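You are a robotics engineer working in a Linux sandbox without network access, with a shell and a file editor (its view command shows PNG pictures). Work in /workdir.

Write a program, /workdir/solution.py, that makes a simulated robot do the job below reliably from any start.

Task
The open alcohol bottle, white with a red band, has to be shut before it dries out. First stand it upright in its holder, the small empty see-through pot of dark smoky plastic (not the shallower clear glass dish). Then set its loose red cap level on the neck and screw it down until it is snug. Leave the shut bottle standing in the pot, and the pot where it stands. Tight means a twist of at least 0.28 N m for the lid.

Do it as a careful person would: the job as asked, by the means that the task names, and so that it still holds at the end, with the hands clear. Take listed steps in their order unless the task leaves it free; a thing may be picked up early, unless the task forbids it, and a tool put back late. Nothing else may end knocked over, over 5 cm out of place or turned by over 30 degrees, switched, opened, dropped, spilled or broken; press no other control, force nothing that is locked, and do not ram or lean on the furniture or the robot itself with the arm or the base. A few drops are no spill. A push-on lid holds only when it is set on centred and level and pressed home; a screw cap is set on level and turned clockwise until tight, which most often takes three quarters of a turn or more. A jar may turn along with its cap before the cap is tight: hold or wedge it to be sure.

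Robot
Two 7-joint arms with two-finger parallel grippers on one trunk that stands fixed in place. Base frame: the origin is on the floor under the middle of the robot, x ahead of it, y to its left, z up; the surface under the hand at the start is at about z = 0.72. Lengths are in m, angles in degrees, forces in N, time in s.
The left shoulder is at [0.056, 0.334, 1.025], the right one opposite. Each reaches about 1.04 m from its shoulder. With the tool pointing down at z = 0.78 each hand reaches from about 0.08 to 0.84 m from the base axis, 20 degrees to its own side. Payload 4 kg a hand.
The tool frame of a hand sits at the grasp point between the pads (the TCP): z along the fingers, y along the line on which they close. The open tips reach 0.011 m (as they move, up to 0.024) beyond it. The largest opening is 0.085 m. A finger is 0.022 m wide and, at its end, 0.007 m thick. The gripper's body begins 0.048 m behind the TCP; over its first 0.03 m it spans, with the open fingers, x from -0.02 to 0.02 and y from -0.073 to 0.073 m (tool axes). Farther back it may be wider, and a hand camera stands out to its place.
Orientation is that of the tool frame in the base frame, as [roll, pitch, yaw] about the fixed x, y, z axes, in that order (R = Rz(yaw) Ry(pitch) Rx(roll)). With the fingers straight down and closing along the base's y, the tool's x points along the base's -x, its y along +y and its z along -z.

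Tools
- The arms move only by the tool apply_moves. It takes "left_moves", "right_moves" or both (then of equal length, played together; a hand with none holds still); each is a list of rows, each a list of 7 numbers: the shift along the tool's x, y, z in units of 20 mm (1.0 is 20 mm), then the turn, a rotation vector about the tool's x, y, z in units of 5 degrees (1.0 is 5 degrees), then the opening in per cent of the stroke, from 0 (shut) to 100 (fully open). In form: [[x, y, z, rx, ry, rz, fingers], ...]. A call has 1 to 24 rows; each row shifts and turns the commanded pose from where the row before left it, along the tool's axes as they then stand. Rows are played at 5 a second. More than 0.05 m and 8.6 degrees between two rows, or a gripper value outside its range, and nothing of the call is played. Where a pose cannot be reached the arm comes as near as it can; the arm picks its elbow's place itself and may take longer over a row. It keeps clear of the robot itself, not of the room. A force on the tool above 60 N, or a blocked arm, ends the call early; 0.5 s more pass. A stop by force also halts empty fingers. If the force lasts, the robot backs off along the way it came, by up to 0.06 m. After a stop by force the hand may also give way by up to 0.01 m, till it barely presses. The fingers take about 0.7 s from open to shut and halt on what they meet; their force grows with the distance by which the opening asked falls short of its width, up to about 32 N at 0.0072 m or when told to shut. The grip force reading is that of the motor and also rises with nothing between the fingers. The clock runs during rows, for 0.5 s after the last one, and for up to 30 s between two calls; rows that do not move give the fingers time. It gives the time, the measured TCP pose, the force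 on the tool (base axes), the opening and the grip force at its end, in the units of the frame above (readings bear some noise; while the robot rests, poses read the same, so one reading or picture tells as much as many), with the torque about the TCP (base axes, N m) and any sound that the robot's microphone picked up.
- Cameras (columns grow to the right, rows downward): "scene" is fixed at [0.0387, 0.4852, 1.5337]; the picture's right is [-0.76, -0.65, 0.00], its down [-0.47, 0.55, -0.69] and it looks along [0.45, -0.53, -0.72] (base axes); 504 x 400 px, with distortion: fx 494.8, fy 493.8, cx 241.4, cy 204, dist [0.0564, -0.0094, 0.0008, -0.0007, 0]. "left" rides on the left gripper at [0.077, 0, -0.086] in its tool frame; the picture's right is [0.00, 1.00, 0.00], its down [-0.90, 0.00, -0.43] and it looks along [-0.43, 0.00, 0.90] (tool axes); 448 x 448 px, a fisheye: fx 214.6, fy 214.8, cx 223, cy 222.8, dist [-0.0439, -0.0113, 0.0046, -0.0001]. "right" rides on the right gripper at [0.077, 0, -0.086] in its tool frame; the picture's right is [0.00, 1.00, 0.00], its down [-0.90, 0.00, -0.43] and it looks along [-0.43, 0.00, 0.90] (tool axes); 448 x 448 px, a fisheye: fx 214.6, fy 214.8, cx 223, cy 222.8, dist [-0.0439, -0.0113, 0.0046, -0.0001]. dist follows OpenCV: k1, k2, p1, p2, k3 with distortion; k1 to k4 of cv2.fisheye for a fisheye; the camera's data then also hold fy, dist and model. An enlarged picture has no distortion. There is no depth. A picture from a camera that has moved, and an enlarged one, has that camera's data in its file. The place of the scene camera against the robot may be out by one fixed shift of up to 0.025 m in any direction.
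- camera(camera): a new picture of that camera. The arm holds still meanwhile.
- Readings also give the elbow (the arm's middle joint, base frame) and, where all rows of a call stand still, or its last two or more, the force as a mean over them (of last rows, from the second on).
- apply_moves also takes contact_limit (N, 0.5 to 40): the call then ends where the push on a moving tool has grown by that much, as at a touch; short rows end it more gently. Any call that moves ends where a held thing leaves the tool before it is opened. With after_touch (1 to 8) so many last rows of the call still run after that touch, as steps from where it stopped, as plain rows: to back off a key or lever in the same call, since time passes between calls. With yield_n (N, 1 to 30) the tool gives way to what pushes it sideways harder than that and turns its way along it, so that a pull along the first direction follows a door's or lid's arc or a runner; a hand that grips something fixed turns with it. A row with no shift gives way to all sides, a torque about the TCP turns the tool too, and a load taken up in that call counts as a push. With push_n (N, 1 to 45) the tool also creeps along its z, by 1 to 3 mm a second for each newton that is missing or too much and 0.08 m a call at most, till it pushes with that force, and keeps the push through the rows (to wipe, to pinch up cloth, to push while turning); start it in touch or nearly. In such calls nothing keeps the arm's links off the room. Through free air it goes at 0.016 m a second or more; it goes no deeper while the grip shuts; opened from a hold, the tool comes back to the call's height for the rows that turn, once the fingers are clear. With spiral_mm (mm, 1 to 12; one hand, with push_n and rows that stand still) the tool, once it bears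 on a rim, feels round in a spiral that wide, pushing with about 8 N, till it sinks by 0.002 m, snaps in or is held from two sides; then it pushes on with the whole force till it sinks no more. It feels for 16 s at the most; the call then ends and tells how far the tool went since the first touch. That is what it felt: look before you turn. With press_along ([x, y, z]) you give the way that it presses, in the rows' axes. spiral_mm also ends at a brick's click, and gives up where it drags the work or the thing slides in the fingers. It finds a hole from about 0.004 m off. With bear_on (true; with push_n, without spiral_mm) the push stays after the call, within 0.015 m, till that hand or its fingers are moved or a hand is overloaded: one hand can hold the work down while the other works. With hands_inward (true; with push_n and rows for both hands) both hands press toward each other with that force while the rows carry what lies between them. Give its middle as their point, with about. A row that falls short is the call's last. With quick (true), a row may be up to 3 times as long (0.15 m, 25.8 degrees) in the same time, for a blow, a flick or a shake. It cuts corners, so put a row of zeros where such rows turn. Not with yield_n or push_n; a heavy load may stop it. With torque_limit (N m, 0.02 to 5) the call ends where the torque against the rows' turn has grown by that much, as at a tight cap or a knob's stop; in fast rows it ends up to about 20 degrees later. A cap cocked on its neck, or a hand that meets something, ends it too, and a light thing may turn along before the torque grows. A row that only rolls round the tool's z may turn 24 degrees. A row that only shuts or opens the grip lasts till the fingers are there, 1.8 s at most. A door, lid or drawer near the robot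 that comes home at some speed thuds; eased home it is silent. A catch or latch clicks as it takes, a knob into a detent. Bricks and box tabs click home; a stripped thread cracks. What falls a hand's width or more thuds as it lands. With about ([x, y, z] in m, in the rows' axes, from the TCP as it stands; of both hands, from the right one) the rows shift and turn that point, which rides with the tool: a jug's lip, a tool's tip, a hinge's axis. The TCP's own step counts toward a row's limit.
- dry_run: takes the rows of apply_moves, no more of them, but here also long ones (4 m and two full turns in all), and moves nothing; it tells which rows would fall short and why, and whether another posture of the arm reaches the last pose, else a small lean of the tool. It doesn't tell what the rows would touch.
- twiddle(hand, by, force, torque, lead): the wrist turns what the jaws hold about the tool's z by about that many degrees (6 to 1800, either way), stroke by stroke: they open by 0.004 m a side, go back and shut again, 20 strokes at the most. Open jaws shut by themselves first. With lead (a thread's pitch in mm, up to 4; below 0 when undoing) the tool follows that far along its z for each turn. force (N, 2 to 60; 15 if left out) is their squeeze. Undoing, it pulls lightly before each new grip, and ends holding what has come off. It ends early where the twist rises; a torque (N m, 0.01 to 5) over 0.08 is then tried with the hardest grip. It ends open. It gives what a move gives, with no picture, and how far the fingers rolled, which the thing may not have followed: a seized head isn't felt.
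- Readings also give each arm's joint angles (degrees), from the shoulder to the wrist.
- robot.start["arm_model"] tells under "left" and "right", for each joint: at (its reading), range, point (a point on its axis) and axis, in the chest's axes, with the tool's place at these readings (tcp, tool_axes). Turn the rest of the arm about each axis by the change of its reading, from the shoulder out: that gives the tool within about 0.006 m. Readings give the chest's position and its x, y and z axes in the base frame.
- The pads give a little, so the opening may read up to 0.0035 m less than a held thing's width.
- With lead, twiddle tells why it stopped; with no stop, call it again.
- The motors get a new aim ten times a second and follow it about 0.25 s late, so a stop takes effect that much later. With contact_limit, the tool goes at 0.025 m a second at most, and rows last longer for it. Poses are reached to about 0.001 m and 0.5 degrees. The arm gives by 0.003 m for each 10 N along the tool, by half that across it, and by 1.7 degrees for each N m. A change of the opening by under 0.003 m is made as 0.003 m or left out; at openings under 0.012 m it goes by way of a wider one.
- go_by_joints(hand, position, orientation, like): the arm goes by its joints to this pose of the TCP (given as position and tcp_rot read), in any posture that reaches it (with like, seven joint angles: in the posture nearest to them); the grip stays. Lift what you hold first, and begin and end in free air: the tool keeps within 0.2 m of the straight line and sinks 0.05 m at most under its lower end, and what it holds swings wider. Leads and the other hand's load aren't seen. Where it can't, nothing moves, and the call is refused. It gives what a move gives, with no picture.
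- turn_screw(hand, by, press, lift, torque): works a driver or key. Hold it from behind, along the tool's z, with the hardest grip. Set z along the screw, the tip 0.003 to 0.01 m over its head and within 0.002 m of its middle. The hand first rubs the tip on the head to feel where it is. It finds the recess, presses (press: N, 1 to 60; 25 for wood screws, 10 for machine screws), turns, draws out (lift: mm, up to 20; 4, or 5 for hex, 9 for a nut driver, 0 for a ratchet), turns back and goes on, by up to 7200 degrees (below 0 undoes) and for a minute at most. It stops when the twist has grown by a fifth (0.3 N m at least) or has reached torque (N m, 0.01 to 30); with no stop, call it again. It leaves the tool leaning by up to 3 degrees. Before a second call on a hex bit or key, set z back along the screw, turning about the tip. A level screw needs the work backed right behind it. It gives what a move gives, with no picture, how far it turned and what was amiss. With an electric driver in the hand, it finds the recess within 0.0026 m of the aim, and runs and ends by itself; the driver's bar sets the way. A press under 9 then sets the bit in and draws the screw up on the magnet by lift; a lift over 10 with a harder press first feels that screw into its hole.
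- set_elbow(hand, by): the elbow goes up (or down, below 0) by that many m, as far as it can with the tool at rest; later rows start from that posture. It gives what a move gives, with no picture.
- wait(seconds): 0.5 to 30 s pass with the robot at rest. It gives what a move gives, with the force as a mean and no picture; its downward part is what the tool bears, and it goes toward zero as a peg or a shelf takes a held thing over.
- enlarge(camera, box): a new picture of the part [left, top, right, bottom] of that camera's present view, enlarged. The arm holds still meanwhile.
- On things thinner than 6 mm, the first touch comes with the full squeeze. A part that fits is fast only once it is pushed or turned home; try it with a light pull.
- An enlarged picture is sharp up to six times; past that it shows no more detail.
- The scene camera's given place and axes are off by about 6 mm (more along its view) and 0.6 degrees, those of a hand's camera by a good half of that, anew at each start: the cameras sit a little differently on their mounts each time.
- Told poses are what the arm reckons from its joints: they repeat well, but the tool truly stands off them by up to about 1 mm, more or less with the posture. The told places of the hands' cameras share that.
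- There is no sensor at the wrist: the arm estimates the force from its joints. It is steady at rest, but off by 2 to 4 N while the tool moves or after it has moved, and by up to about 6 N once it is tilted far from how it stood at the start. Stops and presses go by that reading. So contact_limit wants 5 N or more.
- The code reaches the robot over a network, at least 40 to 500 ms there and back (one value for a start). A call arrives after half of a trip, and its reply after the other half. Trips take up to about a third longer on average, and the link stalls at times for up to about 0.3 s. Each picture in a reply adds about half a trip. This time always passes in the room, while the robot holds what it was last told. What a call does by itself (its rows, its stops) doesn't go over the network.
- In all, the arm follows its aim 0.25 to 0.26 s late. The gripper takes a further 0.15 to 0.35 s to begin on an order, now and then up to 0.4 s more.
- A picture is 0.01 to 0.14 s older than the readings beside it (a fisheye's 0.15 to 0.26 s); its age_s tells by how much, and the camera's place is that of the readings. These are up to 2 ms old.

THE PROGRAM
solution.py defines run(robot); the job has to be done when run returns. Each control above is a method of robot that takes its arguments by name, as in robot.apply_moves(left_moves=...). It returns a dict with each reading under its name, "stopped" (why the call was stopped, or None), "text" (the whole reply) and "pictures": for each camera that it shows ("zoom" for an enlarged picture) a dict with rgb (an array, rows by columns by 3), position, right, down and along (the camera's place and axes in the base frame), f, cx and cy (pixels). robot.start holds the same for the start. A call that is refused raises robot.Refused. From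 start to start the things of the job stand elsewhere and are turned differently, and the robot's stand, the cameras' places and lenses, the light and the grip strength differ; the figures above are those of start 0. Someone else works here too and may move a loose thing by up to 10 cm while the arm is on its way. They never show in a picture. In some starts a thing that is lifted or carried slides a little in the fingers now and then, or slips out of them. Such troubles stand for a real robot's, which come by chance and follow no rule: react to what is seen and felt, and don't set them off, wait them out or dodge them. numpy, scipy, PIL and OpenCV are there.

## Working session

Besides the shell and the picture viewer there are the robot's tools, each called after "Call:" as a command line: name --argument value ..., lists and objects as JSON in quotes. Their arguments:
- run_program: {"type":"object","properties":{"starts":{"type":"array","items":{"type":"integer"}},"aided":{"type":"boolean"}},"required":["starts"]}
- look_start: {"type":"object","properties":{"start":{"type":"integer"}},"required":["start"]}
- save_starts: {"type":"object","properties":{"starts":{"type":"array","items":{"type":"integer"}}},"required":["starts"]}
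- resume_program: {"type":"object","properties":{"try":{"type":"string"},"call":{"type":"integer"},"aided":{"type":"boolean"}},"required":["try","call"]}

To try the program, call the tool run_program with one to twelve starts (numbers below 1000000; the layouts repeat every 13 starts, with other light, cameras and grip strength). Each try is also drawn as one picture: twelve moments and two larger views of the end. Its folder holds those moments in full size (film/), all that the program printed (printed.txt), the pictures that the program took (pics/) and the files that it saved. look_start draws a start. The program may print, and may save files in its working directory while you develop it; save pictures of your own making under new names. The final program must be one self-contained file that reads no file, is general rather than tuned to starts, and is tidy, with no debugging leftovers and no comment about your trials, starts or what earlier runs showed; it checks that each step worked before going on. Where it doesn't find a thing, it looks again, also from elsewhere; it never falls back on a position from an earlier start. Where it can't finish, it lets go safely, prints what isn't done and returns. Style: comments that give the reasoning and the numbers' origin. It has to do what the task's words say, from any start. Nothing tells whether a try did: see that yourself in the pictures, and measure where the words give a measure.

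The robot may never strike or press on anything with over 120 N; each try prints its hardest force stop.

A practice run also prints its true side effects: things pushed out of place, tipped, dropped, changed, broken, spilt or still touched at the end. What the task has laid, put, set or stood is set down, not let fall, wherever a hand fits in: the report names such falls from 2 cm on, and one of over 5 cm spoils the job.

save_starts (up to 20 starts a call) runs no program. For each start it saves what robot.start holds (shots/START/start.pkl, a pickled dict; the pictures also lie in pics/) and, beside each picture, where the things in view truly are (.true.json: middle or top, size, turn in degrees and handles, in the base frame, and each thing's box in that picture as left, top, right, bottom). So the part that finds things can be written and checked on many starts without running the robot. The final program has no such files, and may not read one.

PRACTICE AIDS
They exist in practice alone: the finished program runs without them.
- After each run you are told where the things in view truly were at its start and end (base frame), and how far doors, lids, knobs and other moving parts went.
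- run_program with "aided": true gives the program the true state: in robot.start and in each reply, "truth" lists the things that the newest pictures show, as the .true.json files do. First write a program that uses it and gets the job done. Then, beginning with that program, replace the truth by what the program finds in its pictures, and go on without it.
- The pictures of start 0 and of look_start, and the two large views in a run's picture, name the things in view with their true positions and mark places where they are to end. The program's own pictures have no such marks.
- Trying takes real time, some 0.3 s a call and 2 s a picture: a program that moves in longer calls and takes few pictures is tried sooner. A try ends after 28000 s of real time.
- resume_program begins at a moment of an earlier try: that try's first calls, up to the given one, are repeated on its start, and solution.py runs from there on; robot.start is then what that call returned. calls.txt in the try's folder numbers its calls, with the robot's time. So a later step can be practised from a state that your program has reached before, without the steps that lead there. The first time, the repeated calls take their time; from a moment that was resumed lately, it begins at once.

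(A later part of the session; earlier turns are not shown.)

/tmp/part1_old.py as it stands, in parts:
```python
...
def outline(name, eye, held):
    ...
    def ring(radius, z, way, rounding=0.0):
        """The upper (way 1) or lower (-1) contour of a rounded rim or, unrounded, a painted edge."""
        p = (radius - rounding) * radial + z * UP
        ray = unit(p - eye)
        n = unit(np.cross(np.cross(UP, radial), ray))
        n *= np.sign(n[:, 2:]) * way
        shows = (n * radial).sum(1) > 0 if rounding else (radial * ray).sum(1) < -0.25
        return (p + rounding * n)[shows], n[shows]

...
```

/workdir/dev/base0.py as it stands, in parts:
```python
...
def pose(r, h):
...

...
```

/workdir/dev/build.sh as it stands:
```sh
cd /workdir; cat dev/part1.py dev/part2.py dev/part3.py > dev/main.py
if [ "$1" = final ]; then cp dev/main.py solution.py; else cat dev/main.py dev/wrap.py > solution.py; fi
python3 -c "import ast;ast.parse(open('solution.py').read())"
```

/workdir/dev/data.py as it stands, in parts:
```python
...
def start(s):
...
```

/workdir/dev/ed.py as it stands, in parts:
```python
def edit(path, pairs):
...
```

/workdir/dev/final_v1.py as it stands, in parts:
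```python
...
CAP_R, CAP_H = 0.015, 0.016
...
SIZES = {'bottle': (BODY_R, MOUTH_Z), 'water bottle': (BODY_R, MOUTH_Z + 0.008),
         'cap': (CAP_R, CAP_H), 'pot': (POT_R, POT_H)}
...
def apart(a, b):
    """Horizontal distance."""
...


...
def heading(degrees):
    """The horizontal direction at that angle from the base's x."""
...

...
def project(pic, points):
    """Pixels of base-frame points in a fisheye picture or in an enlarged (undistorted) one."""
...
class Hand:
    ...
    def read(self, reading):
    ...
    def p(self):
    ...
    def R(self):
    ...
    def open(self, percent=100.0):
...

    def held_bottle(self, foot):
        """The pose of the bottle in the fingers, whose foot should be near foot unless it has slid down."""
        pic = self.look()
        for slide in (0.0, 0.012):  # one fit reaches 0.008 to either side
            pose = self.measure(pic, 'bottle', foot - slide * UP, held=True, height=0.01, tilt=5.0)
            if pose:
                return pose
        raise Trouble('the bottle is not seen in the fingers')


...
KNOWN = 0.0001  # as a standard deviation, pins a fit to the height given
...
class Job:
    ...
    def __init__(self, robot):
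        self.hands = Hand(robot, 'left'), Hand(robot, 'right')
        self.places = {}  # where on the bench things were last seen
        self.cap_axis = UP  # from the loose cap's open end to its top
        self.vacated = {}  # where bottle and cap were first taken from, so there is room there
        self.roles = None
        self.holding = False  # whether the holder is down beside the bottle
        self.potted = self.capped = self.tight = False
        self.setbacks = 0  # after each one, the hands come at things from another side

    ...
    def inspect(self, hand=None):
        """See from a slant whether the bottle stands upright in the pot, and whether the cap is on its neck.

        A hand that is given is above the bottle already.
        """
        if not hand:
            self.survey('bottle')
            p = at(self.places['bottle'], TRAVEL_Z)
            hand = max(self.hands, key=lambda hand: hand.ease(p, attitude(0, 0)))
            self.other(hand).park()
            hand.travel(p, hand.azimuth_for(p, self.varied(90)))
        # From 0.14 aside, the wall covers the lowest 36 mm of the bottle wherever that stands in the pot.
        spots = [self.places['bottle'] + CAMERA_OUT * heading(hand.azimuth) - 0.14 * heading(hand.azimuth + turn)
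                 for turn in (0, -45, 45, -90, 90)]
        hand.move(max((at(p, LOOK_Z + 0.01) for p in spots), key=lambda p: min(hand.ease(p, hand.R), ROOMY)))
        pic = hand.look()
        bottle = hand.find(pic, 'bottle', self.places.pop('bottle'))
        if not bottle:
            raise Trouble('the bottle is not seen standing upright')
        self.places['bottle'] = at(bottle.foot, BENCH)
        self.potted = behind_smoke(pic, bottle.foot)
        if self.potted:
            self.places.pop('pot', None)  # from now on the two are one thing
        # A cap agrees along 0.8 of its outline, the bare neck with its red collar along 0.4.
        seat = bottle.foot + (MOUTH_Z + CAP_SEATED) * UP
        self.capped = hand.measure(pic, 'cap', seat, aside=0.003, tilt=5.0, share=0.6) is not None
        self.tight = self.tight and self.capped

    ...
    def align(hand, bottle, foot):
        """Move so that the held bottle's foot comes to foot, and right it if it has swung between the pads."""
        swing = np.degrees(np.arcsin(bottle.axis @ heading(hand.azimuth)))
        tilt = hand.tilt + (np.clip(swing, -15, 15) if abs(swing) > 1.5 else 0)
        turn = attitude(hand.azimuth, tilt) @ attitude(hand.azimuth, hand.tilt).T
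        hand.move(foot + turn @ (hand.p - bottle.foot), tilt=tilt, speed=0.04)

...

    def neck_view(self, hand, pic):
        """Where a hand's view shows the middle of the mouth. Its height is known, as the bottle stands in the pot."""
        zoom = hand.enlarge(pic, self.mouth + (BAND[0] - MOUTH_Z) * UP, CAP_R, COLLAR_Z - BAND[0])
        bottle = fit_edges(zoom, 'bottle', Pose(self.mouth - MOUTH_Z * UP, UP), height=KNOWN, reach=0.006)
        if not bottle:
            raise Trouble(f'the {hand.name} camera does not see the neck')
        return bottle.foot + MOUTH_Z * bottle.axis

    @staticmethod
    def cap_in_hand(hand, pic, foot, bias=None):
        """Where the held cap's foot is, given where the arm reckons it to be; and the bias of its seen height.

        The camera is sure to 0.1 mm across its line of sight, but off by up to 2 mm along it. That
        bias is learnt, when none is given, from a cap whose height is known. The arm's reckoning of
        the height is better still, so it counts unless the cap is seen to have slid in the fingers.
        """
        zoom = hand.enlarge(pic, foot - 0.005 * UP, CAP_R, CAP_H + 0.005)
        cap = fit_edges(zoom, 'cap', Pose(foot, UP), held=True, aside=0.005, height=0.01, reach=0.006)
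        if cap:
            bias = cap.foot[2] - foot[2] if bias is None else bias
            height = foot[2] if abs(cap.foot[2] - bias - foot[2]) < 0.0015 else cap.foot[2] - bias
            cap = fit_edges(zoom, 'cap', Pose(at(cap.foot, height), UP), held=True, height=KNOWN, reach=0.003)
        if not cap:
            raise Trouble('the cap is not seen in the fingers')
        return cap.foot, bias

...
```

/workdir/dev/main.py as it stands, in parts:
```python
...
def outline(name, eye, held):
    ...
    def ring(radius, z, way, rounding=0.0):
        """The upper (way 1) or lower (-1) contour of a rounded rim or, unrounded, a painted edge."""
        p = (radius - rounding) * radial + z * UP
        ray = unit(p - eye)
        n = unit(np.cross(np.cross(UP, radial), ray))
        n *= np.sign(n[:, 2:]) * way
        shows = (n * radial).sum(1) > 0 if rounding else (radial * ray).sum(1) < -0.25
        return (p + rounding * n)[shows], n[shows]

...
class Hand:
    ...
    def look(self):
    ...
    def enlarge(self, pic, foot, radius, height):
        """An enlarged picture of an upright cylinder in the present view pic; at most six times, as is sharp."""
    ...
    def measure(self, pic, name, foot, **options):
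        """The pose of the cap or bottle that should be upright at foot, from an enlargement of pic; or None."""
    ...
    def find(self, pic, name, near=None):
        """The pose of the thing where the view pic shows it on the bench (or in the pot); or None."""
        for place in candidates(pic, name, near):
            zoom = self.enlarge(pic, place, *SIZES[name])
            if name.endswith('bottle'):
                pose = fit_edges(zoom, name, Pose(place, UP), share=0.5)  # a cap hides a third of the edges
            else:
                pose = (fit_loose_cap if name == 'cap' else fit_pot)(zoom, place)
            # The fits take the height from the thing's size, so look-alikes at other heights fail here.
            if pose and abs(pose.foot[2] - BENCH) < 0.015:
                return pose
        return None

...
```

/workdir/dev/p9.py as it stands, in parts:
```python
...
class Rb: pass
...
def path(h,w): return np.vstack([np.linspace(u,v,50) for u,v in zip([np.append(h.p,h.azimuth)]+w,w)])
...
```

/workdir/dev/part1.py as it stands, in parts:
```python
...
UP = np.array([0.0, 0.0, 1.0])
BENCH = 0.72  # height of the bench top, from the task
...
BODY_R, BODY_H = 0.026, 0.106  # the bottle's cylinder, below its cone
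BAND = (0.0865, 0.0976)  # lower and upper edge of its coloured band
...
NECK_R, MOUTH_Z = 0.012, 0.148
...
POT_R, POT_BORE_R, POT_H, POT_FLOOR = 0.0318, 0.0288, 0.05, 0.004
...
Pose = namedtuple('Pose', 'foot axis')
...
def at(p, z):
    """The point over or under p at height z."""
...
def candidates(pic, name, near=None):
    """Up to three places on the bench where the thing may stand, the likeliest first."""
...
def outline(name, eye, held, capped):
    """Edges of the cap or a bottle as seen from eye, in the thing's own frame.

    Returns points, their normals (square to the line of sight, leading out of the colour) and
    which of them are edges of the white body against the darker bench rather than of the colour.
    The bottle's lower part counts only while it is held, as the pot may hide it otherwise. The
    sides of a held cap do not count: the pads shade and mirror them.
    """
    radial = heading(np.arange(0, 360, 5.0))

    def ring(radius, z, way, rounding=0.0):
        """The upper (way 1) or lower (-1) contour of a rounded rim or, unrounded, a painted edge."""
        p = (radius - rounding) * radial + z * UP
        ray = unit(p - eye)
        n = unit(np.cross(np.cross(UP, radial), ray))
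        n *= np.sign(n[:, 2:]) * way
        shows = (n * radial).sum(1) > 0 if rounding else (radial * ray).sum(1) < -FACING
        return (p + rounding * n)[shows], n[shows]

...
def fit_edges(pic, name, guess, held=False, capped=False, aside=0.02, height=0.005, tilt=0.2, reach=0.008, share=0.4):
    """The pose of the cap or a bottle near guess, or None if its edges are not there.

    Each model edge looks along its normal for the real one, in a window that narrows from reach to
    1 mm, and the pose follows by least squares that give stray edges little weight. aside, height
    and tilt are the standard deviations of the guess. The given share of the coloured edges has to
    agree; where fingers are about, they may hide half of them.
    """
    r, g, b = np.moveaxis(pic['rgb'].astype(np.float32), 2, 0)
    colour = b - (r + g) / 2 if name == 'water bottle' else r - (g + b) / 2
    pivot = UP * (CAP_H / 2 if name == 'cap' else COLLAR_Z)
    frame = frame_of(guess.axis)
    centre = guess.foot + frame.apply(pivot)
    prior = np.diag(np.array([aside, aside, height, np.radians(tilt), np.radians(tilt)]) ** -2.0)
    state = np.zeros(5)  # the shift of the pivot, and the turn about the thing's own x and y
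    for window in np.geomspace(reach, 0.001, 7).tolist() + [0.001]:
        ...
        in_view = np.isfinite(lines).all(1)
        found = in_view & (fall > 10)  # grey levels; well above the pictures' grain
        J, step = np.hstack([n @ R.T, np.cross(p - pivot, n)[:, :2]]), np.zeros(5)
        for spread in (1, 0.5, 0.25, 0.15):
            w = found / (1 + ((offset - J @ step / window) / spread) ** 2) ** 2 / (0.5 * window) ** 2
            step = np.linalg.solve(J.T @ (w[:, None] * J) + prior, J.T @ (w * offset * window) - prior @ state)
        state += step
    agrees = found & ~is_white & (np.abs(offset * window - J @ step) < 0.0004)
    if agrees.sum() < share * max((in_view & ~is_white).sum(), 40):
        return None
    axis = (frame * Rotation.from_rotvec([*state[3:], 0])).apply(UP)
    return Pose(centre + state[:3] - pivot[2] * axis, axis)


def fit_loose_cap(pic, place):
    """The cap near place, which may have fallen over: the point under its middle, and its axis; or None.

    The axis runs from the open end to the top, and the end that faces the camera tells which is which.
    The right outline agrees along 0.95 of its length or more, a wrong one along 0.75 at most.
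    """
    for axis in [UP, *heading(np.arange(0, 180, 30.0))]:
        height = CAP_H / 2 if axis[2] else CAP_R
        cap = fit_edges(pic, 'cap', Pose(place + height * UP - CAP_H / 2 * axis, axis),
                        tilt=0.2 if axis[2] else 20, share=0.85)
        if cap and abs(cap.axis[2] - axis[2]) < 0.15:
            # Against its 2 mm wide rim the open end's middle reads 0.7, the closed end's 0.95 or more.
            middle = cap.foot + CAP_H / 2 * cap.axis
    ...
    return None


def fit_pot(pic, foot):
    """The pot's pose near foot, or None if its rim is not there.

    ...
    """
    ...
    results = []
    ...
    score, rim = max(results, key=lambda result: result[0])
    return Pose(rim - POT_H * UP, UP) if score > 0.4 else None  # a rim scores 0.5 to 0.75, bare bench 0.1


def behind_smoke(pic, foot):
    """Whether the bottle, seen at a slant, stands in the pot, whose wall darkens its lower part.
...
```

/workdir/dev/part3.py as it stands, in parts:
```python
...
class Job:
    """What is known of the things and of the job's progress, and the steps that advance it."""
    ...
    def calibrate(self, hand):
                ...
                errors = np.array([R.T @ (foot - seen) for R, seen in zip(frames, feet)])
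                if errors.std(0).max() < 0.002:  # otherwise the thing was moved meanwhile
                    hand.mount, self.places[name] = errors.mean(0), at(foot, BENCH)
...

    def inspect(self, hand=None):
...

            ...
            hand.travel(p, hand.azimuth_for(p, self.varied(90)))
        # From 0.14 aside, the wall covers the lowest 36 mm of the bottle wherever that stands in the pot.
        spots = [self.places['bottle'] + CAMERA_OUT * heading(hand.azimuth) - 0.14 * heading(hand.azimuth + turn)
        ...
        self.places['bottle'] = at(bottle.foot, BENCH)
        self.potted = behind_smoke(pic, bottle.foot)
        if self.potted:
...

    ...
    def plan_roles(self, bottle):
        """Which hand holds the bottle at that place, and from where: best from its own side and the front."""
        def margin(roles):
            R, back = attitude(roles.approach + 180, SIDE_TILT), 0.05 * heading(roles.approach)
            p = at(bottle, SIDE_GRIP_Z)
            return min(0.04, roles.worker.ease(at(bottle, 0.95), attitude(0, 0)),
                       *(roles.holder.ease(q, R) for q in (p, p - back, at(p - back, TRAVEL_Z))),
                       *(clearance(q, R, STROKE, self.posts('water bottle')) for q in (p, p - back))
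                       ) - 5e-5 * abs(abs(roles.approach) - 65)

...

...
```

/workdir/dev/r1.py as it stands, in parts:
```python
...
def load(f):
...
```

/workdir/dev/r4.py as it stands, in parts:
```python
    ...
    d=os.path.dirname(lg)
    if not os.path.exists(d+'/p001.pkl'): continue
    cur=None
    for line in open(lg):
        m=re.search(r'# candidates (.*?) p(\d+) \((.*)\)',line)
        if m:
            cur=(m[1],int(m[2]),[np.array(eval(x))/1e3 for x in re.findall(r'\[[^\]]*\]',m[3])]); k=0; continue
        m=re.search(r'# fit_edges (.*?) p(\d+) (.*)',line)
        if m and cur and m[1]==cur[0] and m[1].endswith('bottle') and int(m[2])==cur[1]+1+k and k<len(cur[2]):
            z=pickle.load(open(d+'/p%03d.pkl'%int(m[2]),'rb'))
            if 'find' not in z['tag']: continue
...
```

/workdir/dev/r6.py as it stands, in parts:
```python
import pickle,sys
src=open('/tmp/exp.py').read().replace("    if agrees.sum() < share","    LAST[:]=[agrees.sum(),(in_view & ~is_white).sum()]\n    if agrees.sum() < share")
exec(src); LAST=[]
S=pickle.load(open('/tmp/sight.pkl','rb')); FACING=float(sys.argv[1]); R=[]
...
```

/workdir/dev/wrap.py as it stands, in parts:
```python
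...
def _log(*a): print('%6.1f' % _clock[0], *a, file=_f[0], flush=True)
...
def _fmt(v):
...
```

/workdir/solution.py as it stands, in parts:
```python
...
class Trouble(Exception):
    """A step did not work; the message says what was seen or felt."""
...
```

```bash
cd /workdir && cp /tmp/part1_old.py dev/part1.py && cat > dev/r8.py <<'EOF'
"""replay all logged fits; share per call site, and the shift that the facing limit makes"""
import pickle,sys,re,glob,os,collections
src=open('dev/final_v1.py').read().replace("    if agrees.sum() < share","    LAST[:]=[agrees.sum(),(in_view & ~is_white).sum()]\n    if agrees.sum() < share").replace("sum(1) < -0.25","sum(1) < -FACING").replace("    return Pose(rim - POT_H * UP, UP) if score","    LAST[:]=[score,1]\n    return Pose(rim - POT_H * UP, UP) if score")
exec(src); LAST=[]; R=collections.defaultdict(list)
for lg in sorted(glob.glob('runs/02[1-9]*/log.txt'))[int(sys.argv[1])::2]:
    d=os.path.dirname(lg); done=set()
    for line in open(lg):
        m=re.search(r'# (fit_edges|fit_pot) (.*?) ?p(\d+) (\[.*\]) lean (.*)',line)
        if not m or m[3] in done or float(m[5])>10: continue
        done.add(m[3]); z=pickle.load(open(d+'/p%s.pkl'%m[3],'rb')); tag=z['tag']; pic=z['pic']; foot=np.array(eval(m[4]))/1e3; name=m[2]
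        if m[1]=='fit_pot': fit_pot(pic,foot); R['pot'].append((LAST[0],LAST[0],np.zeros(3),d[5:]+'/'+m[3])); continue
        side=abs(z['tool'][1][2,2])<.3
        if 'held_bottle' in tag: k,o='held bottle',dict(held=True,height=.01,tilt=5.)
        elif 'neck_view' in tag: k,o='neck '+('side' if side else 'top'),dict(height=KNOWN,reach=.006)
        elif 'cap_in_hand' in tag: k,o='held cap',dict(held=True,aside=.005,height=.01,reach=.006)
        elif 'inspect' in tag and name=='cap': k,o='inspect cap',dict(aside=.003,tilt=5.)
        elif 'measure' in tag and name=='cap': k,o=('cap side',dict(aside=.001,tilt=5.,reach=.005)) if side else ('cap top',dict(height=.001))
        elif 'measure' in tag: k,o='holder bottle',{}
        elif name=='cap': k,o='loose cap',{}
        else: continue
        res=[]
        for FACING in (0.25,0.15) if name!='cap' else (0.25,):
            f=fit_edges(pic,name,Pose(foot,UP),share=0,**o); res.append((LAST[0]/max(LAST[1],40),f.foot+(MOUTH_Z*f.axis if 'neck' in k else 0)))
        R[k].append((res[0][0],res[-1][0],z['tool'][1].T@(res[-1][1]-res[0][1]),d[5:]+'/'+m[3]))
pickle.dump(dict(R),open('/tmp/A%s.pkl'%sys.argv[1],'wb'))
EOF
(python3 dev/r8.py 0 & python3 dev/r8.py 1; wait); python3 - <<'EOF'
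import pickle,numpy as np
A,B=(pickle.load(open('/tmp/A%d.pkl'%i,'rb')) for i in (0,1))
for k in A:
    X=A[k]+B.get(k,[]); d=np.array([x[2] for x in X])*1e3
    print('%-14s n%4d'%(k,len(X)),'old',np.round(np.percentile([x[0] for x in X],[0,2,10,50,100]),2),'new',np.round(np.percentile([x[1] for x in X],[0,2,10,50,100]),2),'shift',np.round(d.mean(0),2),np.round(d.std(0),2),[x[3] for x in sorted(X,key=lambda x:x[1])[:2]])
EOF
```

```text
pot            n 135 old [0.46 0.47 0.49 0.59 0.8 ] new [0.46 0.47 0.49 0.59 0.8 ] shift [0. 0. 0.] [0. 0. 0.] ['028_start40/188', '021_start0/003']
holder bottle  n 133 old [0.53 0.58 0.7  0.87 0.98] new [0.52 0.59 0.7  0.87 0.98] shift [-0.04 -0.    0.04] [0.04 0.03 0.04] ['024_start41/018', '021_start11/024']
loose cap      n 146 old [0.85 0.88 0.91 0.98 1.  ] new [0.85 0.88 0.91 0.98 1.  ] shift [0. 0. 0.] [0. 0. 0.] ['029_start37/029', '028_start10/044']
neck top       n 128 old [0.82 0.84 0.86 0.96 1.  ] new [0.84 0.9  0.94 0.97 1.  ] shift [-0.03 -0.    0.  ] [0.02 0.01 0.  ] ['024_start40/092', '021_start8/052']
held cap       n 167 old [0.82 0.9  0.92 0.98 1.  ] new [0.82 0.9  0.92 0.98 1.  ] shift [0. 0. 0.] [0. 0. 0.] ['029_start26/058', '021_start8/044']
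cap top        n  42 old [0.74 0.75 0.77 0.8  0.88] new [0.74 0.75 0.77 0.8  0.88] shift [0. 0. 0.] [0. 0. 0.] ['024_start30/064', '024_start40/108']
neck side      n  42 old [0.53 0.65 0.71 0.8  0.9 ] new [0.52 0.66 0.71 0.79 0.9 ] shift [-0.   -0.    0.01] [0.   0.03 0.01] ['026_start48/078', '024_start31/063']
cap side       n  42 old [0.78 0.81 0.86 0.99 1.  ] new [0.78 0.81 0.86 0.99 1.  ] shift [0. 0. 0.] [0. 0. 0.] ['024_start31/064', '023_start5/043']
held bottle    n  38 old [0.58 0.64 0.67 0.88 0.98] new [0.59 0.64 0.67 0.88 0.98] shift [-0.02 -0.    0.09] [0.01 0.01 0.05] ['028_start40/206', '028_start40/174']
inspect cap    n  10 old [0.85 0.86 0.86 0.9  0.92] new [0.85 0.86 0.86 0.9  0.92] shift [0. 0. 0.] [0. 0. 0.] ['029_start37/071', '028_start10/071']
```

```bash
cd /workdir && cat > dev/r9.py <<'EOF'
import pickle,sys,re,glob,os,collections
src=open('dev/final_v1.py').read().replace("    if agrees.sum() < share","    LAST[:]=[agrees.sum(),(in_view & ~is_white).sum()]\n    if agrees.sum() < share").replace("    return Pose(rim - POT_H * UP, UP) if score","    LAST[:]=[score,rim]\n    return Pose(rim - POT_H * UP, UP) if score")
exec(src); LAST=[]; R=collections.defaultdict(list)
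def sh(): return LAST[0]/max(LAST[1],40)
for lg in sorted(glob.glob('runs/02[0-9]*/log.txt'))[int(sys.argv[1])::2]:
    d=os.path.dirname(lg)
    if not os.path.exists(d+'/p001.pkl'): continue
    for line in open(lg):
        m=re.search(r'# candidates (.*?) p(\d+) \((.*)\)',line)
        if not m: continue
        C=[np.array(eval(x))/1e3 for x in re.findall(r'\[[^\]]*\]',m[3])]; name=m[1]
        for k,c in enumerate(C):
            f=d+'/p%03d.pkl'%(int(m[2])+1+k)
            if not os.path.exists(f): break
            z=pickle.load(open(f,'rb')); pic=z['pic']; T={n:np.array(t['centre']) for n,t in z['truth'].items()}
            if pic.get('model')=='fisheye' or 'find' not in z['tag']: break
            uv=project(pic,c+SIZES[name][1]/2*UP)
            if np.abs(uv-224).max()>170: break
            if name=='pot' and 'pot' in T:
                ok=fit_pot(pic,c); real=apart(c,T['pot'])<.02
                R['pot',bool(real)].append((LAST[0],f[5:],round(LAST[1][2]-POT_H,3)))
                if ok and real: break
            elif name=='cap' and 'cap' in T:
                real=apart(c,T['cap'])<.015 and T['cap'][2]<.74; up=z['truth']['cap']['tilt']%180 in range(0,6) or z['truth']['cap']['tilt']>174
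                fit_edges(pic,'cap',Pose(c,UP),share=0); a=sh(); b=0
                for axis in heading(np.arange(0,180,30.)):
                    p=fit_edges(pic,'cap',Pose(c+CAP_R*UP-CAP_H/2*axis,axis),tilt=20,share=0)
                    if abs(p.axis[2])<.15: b=max(b,sh())
                kind='false' if not real else 'upright' if up else 'lying'
                R['cap '+kind,'upright model'].append((a,f[5:])); R['cap '+kind,'lying model'].append((b,f[5:]))
                if real and max(a,b)>=.85: break
            elif name=='bottle' and 'bottle' in T and apart(c,T['bottle'])<.02:
                capped='cap' in T and apart(T['cap'],T['bottle'])<.005
                b=fit_edges(pic,'bottle',Pose(c,UP))
                if b and not capped and apart(z['tool'][0],c)<.01 and z['tool'][0][2]<.93:
                    fit_edges(pic,'cap',Pose(b.foot+(MOUTH_Z-.0095)*UP,UP),height=.001,share=0); R['cap top','bare neck'].append((sh(),f[5:]))
                break
            else: break
pickle.dump(dict(R),open('/tmp/A%s.pkl'%sys.argv[1],'wb'))
EOF
(python3 dev/r9.py 0 & python3 dev/r9.py 1; wait); python3 - <<'EOF'
import pickle,numpy as np
A,B=(pickle.load(open('/tmp/A%d.pkl'%i,'rb')) for i in (0,1))
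for k in sorted(set(A)|set(B),key=str):
    X=sorted(A.get(k,[])+B.get(k,[]))
    print(k,len(X),np.round(np.percentile([x[0] for x in X],[0,2,10,50,90,98,100]),2))
    print('    low',[(round(float(x[0]),2),*map(str,x[1:])) for x in X[:5]]); print('    high',[(round(float(x[0]),2),*map(str,x[1:])) for x in X[-3:]])
EOF
```

```text
('cap false', 'lying model') 168 [0.   0.   0.   0.15 0.33 0.4  0.46]
    low [(0.0, '020_start1/p037.pkl'), (0.0, '020_start10/p077.pkl'), (0.0, '020_start10/p084.pkl'), (0.0, '020_start10/p096.pkl'), (0.0, '020_start10/p103.pkl')]
    high [(0.41, '028_start5/p052.pkl'), (0.45, '024_start36/p026.pkl'), (0.46, '026_start49/p036.pkl')]
('cap false', 'upright model') 168 [0.   0.   0.   0.09 0.22 0.27 0.31]
    low [(0.0, '020_start1/p037.pkl'), (0.0, '020_start10/p042.pkl'), (0.0, '020_start10/p073.pkl'), (0.0, '020_start10/p077.pkl'), (0.0, '020_start10/p103.pkl')]
    high [(0.27, '024_start40/p062.pkl'), (0.28, '024_start36/p026.pkl'), (0.31, '020_start10/p084.pkl')]
('cap lying', 'lying model') 9 [1. 1. 1. 1. 1. 1. 1.]
    low [(1.0, '023_start5/p004.pkl'), (1.0, '023_start5/p012.pkl'), (1.0, '023_start5/p014.pkl'), (1.0, '027_start5/p004.pkl'), (1.0, '027_start5/p012.pkl')]
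    high [(1.0, '028_start38/p060.pkl'), (1.0, '028_start38/p062.pkl'), (1.0, '028_start38/p065.pkl')]
('cap lying', 'upright model') 9 [0.14 0.14 0.14 0.4  0.43 0.43 0.43]
    low [(0.14, '023_start5/p004.pkl'), (0.15, '027_start5/p004.pkl'), (0.35, '027_start5/p016.pkl'), (0.36, '028_start38/p060.pkl'), (0.4, '023_start5/p014.pkl')]
    high [(0.4, '028_start38/p065.pkl'), (0.43, '023_start5/p012.pkl'), (0.43, '028_start38/p062.pkl')]
('cap top', 'bare neck') 196 [0.22 0.22 0.23 0.24 0.26 0.27 0.33]
    low [(0.22, '020_start10/p012.pkl'), (0.22, '020_start2/p012.pkl'), (0.22, '020_start4/p006.pkl'), (0.22, '022_start26/p054.pkl'), (0.22, '024_start32/p007.pkl')]
    high [(0.28, '026_start44/p008.pkl'), (0.3, '028_start5/p008.pkl'), (0.33, '021_start5/p008.pkl')]
('cap upright', 'lying model') 205 [0.   0.   0.   0.   0.42 0.52 0.73]
    low [(0.0, '020_start0/p034.pkl'), (0.0, '020_start0/p037.pkl'), (0.0, '020_start0/p039.pkl'), (0.0, '020_start0/p042.pkl'), (0.0, '020_start0/p044.pkl')]
    high [(0.65, '027_start5/p035.pkl'), (0.66, '028_start38/p058.pkl'), (0.73, '022_start29/p034.pkl')]
('cap upright', 'upright model') 205 [0.3  0.44 0.65 0.96 1.   1.   1.  ]
    low [(0.3, '024_start33/p030.pkl'), (0.4, '028_start10/p040.pkl'), (0.41, '020_start1/p035.pkl'), (0.42, '022_start25/p038.pkl'), (0.44, '020_start10/p041.pkl')]
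    high [(1.0, '029_start34/p035.pkl'), (1.0, '029_start34/p042.pkl'), (1.0, '029_start37/p034.pkl')]
('pot', False) 23 [0.03 0.04 0.05 0.12 0.16 0.2  0.23]
    low [(0.03, '026_start44/p027.pkl', '0.71'), (0.04, '026_start44/p026.pkl', '0.713'), (0.05, '028_start5/p016.pkl', '0.713'), (0.05, '024_start31/p016.pkl', '0.729'), (0.07, '021_start5/p016.pkl', '0.729')]
    high [(0.16, '021_start11/p020.pkl', '0.712'), (0.16, '028_start5/p025.pkl', '0.72'), (0.23, '020_start2/p017.pkl', '0.718')]
('pot', True) 160 [0.05 0.25 0.48 0.59 0.75 0.77 0.8 ]
    low [(0.05, '024_start31/p014.pkl', '0.723'), (0.1, '028_start5/p014.pkl', '0.727'), (0.1, '021_start5/p014.pkl', '0.726'), (0.24, '024_start37/p016.pkl', '0.718'), (0.27, '022_start11/p018.pkl', '0.718')]
    high [(0.78, '029_start26/p027.pkl', '0.719'), (0.8, '024_start30/p003.pkl', '0.722'), (0.8, '029_start30/p003.pkl', '0.722')]
```

```bash
cd /workdir && python3 - <<'EOF'
import pickle,numpy as np,cv2
A,B=(pickle.load(open('/tmp/A%d.pkl'%i,'rb')) for i in (0,1))
k=('cap upright','upright model'); X=sorted(A[k]+B[k]); X=[x for x in X if x[0]<0.905]
print(len(X)); X=[X[int(i)] for i in np.linspace(0,len(X)-1,32)]
ims=[]
for s,f in X:
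    z=pickle.load(open('runs/'+f,'rb')); im=cv2.resize(z['pic']['rgb'][...,::-1],(220,220)).copy()
    d=np.linalg.norm(z['pic']['position']-np.array(z['truth']['cap']['centre']))
    cv2.putText(im,'%.2f d%.2f %s'%(s,d,z['tag'].split('>')[-4][:8]),(3,14),0,0.5,(0,255,255),1); ims.append(im)
cv2.imwrite('/tmp/m.png',np.vstack([np.hstack(ims[i:i+8]) for i in range(0,32,8)]))
EOF
```

```text
51
```

View /tmp/m.png

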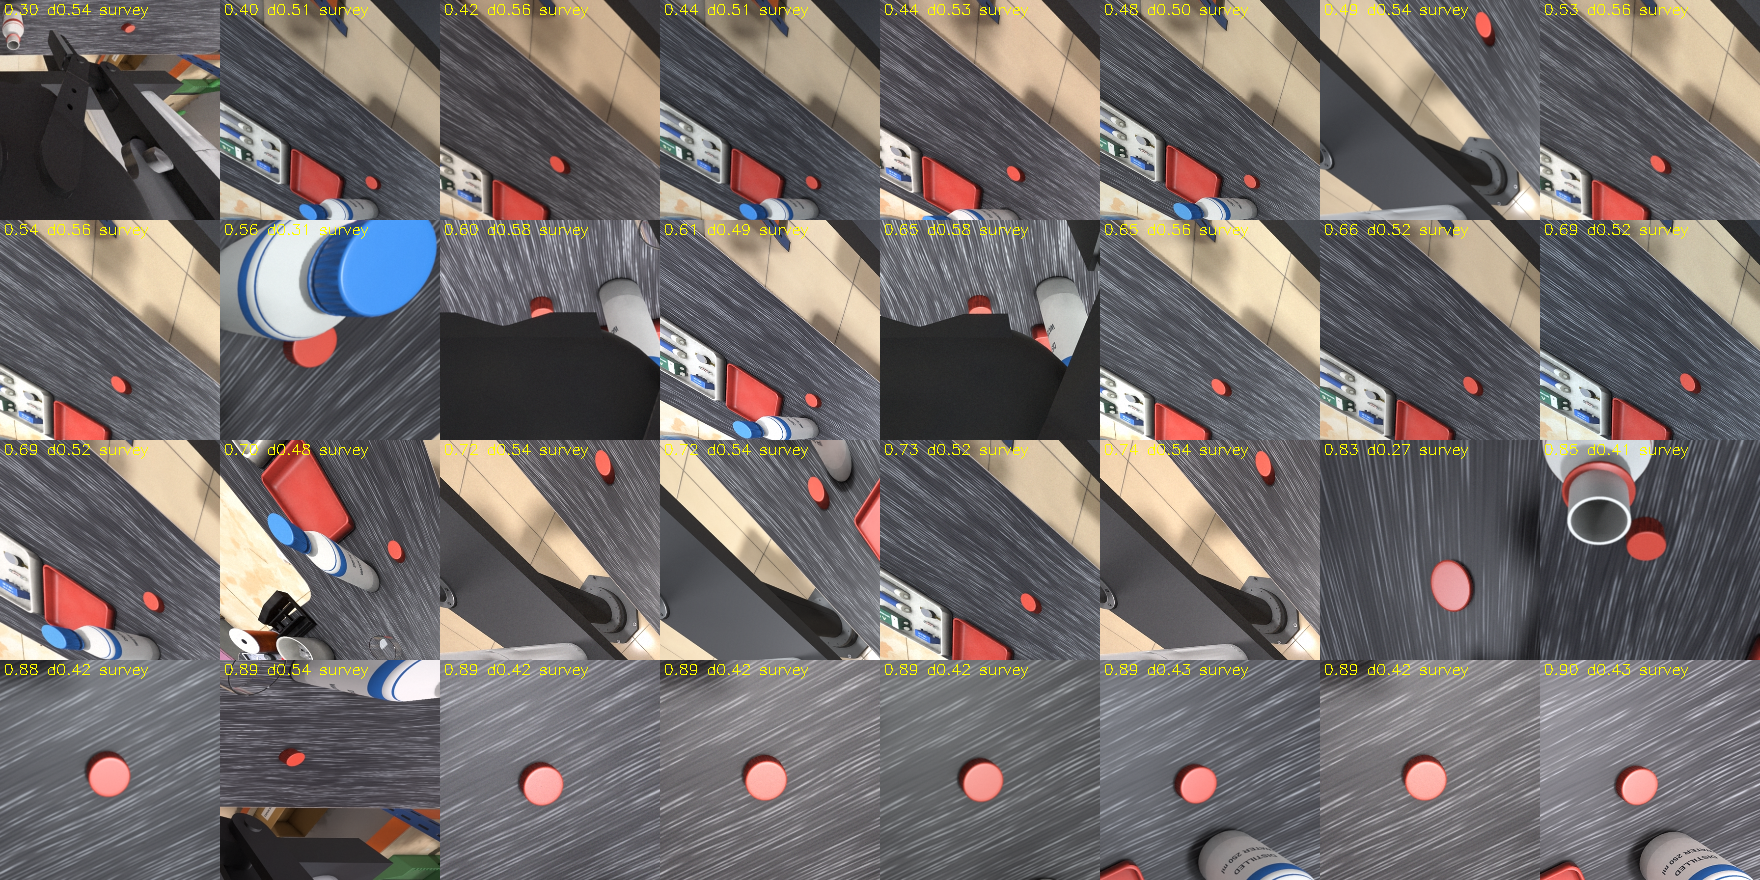

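```bash
cd /workdir && python3 - <<'EOF'
import pickle,numpy as np,glob,re,os
Z,prof=pickle.load(open('/tmp/prof.pkl','rb'))
def idx(zs): return [int(np.argmin(abs(Z-z))) for z in zs]
for lo in ((.02,.022,.024),(.022,.024),(.024,)):
    r={k:np.array([np.median(p[3][idx(lo)])/np.median(p[3][idx((.06,.063,.076))]) for p in prof[k]]) for k in prof}
    print(lo,'in',np.round(np.sort(r[True])[[0,58,-3,-2,-1]],2),'out',np.round(np.sort(r[False])[[0,1,2,29,-1]],2))
out=[];zs=[]
for lg in sorted(glob.glob('runs/02[1-9]*/log.txt')):
    d=os.path.dirname(lg); F=[]
    for line in open(lg):
        m=re.search(r'# fit_edges (bottle) p(\d+) (\[.*\]) lean',line)
        if m:
            z=pickle.load(open(d+'/p%s.pkl'%m[2],'rb'))
            if 'calibrate>find' in z['tag']: F.append((np.array(eval(m[3]))/1e3,z['tool'][1]))
        if '# calibrate' in line and len(F)>=3:
            F=F[-3:]; c=np.mean([f for f,_ in F],0); out.append(np.array([R.T@(c-f) for f,R in F]).std(0).max()*1e3); zs+=[f[2] for f,_ in F]; F=[]
print(len(out),np.round(np.percentile(out,[0,50,90,98,100]),2),np.round(np.percentile(zs,[0,2,50,98,100]),4))
EOF
grep -n -B1 -A12 "^def behind_smoke" dev/part1.py; grep -n "share" dev/part*.py
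```

```text
(0.02, 0.022, 0.024) in [0.32 0.39 0.44 0.45 0.46] out [0.71 0.73 0.75 0.82 0.9 ]
(0.022, 0.024) in [0.32 0.4  0.47 0.47 0.5 ] out [0.76 0.77 0.79 0.85 0.91]
(0.024,) in [0.33 0.41 0.47 0.5  0.55] out [0.8  0.81 0.82 0.88 0.92]
49 [0.09 0.3  0.55 1.17 1.29] [0.716  0.7163 0.7228 0.7294 0.7323]
304-
305:def behind_smoke(pic, foot):
306-    """Whether the bottle, seen at a slant, stands in the pot, whose wall darkens its lower part.
307-
308-    Against the part above the rim, that part reads about 0.5 in the pot and 0.9 outside it. The
309-    lowest 22 mm are left out, because the alcohol darkens them anyway.
310-    """
311-    toward = unit((pic['position'] - foot) * [1, 1, 0])
312-    frame = np.array([toward, np.cross(UP, toward), UP])
313-    low, high = (np.median(sample(pic, pic['rgb'].mean(2), foot + [arc(BODY_R, z, range(-40, 41, 8))] @ frame))
314-                 for z in ((0.026, 0.029, 0.032), (0.056, 0.062, 0.068)))
315-    return low < 0.7 * high
dev/part1.py:154:        share = np.mean([sample(pic, maps[colour], GRID + u * toward + v * across + z * UP)
dev/part1.py:156:        score = score * (share if wanted else (1 - share) ** 2)
dev/part1.py:222:def fit_edges(pic, name, guess, held=False, aside=0.02, height=0.005, tilt=0.2, reach=0.008, share=0.4):
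dev/part1.py:227:    and tilt are the standard deviations of the guess. The given share of the coloured edges has to
dev/part1.py:252:    if agrees.sum() < share * max((in_view & ~is_white).sum(), 40):
dev/part1.py:267:                        tilt=0.2 if axis[2] else 20, share=0.85)
dev/part2.py:247:                pose = fit_edges(zoom, name, Pose(place, UP), share=0.5)  # a cap hides a third of the edges
dev/part3.py:142:        self.capped = hand.measure(pic, 'cap', seat, aside=0.003, tilt=5.0, share=0.6) is not None
dev/part3.py:289:        ways = [[end]] + [[np.append(via, hand.azimuth + share * (azimuth - hand.azimuth)), end]
dev/part3.py:290:                          for via in vias for share in (0.5, 0, 1)]
dev/part3.py:569:            cap = worker.measure(worker.look(), 'cap', self.mouth + sunk * UP, height=0.001, share=0.7)
```

```bash
cd /workdir && cat > dev/e_d.py <<'EOF'
import sys; sys.path.insert(0,'dev')
from ed import edit
edit('dev/part1.py', [
("""        shows = (n * radial).sum(1) > 0 if rounding else (radial * ray).sum(1) < -0.25
""","""        # A painted edge stays sharp down to a grazing angle of 9 degrees.
        shows = (n * radial).sum(1) > 0 if rounding else (radial * ray).sum(1) < -0.15
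"""),
("reach=0.008, share=0.4):","reach=0.008, share=0.35):"),
("""    agree; where fingers are about, they may hide half of them.
""","""    agree: a chance match reaches 0.2, and fingers or the cap hide up to half of a bottle's.
"""),
("The right outline agrees along 0.95 of its length or more, a wrong one along 0.75 at most.",
 "The right outline agrees along 0.85 to 1 of its length, a wrong one along 0.75 at most."),
("else 20, share=0.85)","else 20, share=0.8)"),
("if score > 0.4 else None  # a rim scores 0.5 to 0.75, bare bench 0.1","if score > 0.35 else None  # a rim scores 0.45 to 0.8, other things under 0.25"),
("""    Against the part above the rim, that part reads about 0.5 in the pot and 0.9 outside it. The
    lowest 22 mm are left out, because the alcohol darkens them anyway.
""","""    The low rows lie between the alcohol, which darkens the lowest 21 mm anyway, and the pot's shiny
    rim; the high ones between the label's lines. Their ratio is under 0.5 in the pot, over 0.75 outside.
"""),
("((0.026, 0.029, 0.032), (0.056, 0.062, 0.068)))","((0.022, 0.023, 0.024), (0.06, 0.063, 0.076)))"),
("low < 0.7 * high","low < 0.63 * high"),
])
edit('dev/part2.py', [
("Pose(place, UP), share=0.5)  # a cap hides a third of the edges","Pose(place, UP))"),
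("""            # The fits take the height from the thing's size, so look-alikes at other heights fail here.
            if pose and abs(pose.foot[2] - BENCH) < 0.015:
""","""            # The fits take the height from the thing's size, so look-alikes at other heights fail here.
            # The pot's floor and the error of a camera not yet calibrated come to about 0.012 at most.
            if pose and abs(pose.foot[2] - BENCH) < 0.02:
"""),
])
edit('dev/part3.py', [
("errors.std(0).max() < 0.002:","errors.std(0).max() < 0.003:"),
("behind_smoke(pic, bottle.foot)","behind_smoke(hand.enlarge(pic, bottle.foot, BODY_R, BAND[0]), bottle.foot)"),
("the wall covers the lowest 36 mm","the wall covers the lowest 33 mm"),
("""            cap = worker.measure(worker.look(), 'cap', self.mouth + sunk * UP, height=0.001, share=0.7)
""","""            # From above, a cap agrees along 0.75 of its outline or more, the bare neck along 0.35 at most.
            cap = worker.measure(worker.look(), 'cap', self.mouth + sunk * UP, height=0.001, share=0.55)
"""),
('''        """Which hand holds the bottle at that place, and from where: best from its own side and the front."""
        def margin(roles):
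''','''        """Which hand holds the bottle at that place, and from where: best from its own side and the front.

        If the step has to be done again, another side is preferred to the one that it failed from.
        """
        def margin(roles):
            same_side = self.roles is not None and abs(roles.approach - self.roles.approach) < 15
'''),
(") - 5e-5 * abs(abs(roles.approach) - 65)",") - 5e-5 * abs(abs(roles.approach) - 65) - 0.003 * same_side"),
])
EOF
python3 dev/e_d.py; sh dev/build.sh; awk 'length>120' dev/main.py
cat > dev/r10.py <<'EOF'
__name__='x'; exec(open('dev/r1.py').read())
d='runs/030_start141/pics/'
fs=sorted(glob.glob(d+'*.png'),key=lambda f:int(os.path.basename(f).split('_')[0])); b=np.array([.409,.08,.72]); ok=bad=0; P=[]
for f,g in zip(fs,fs[1:]):
    if 'zoom' in f or 'scene' in f or 'zoom' not in g or int(os.path.basename(f).split('_')[0])<110: continue
    pic=load(f); z=load(g)
    if apart(pic['position'],b)>.16 or np.abs(project(z,b+.074*UP)-224).max()>90: continue
    c=candidates(pic,'bottle',b); p=fit_edges(z,'bottle',Pose(c[0],UP),share=.55)
    ok+=p is not None; bad+=p is None
    if p and abs(apart(pic['position'],b)-.14)<.02: P.append(bool(behind_smoke(z,p.foot)))
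print(ok,bad,P)
EOF
python3 dev/r10.py
cat > dev/p11.py <<'EOF'
__name__='x'; exec(open('dev/p9.py').read())
for s in range(13):
    st,T=start(s); r=Rb(); r.start=st; J=Job(r); J.places={'bottle':at(T['pot'],BENCH),'water bottle':at(T['water'],BENCH)}; o=[]
    for k in range(3): J.roles=J.plan_roles(J.places['bottle']); o.append((J.roles.holder.name,J.roles.approach))
    print(s,o)
EOF
python3 dev/p11.py
```

```text
164 0 [True, True, True, True, True, True, True, True, True, True, True, True, True, True, True, True, True, True, True, True, True, True, True, True, True, True, True]
0 [('left', -80), ('left', -95), ('left', -80)]
1 [('left', -85), ('right', 90), ('left', -85)]
2 [('right', 65), ('right', 50), ('right', 65)]
3 [('right', 65), ('right', 50), ('right', 65)]
4 [('left', -80), ('right', 80), ('left', -80)]
5 [('right', 65), ('right', 50), ('right', 65)]
6 [('right', 70), ('right', 35), ('right', 70)]
7 [('right', 65), ('right', 50), ('right', 65)]
8 [('left', -95), ('right', 100), ('left', -95)]
9 [('right', 65), ('right', 50), ('right', 65)]
10 [('right', 65), ('right', 50), ('right', 65)]
11 [('left', -85), ('right', 90), ('left', -85)]
12 [('right', 65), ('right', 50), ('right', 65)]
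```

```bash
cd /workdir && cat > dev/force3.py <<'EOF'

_hb = Job.hold_bottle; _cnt = [0]
def _hold(s):
    _hb(s); _cnt[0] += 1; _log('   # roles', _fmt(s.roles))
    if _cnt[0] == 1: raise Trouble('forced for practice')
Job.hold_bottle = _hold
EOF
sh dev/build.sh; cat dev/force3.py >> solution.py
```

```text
(no output)
```

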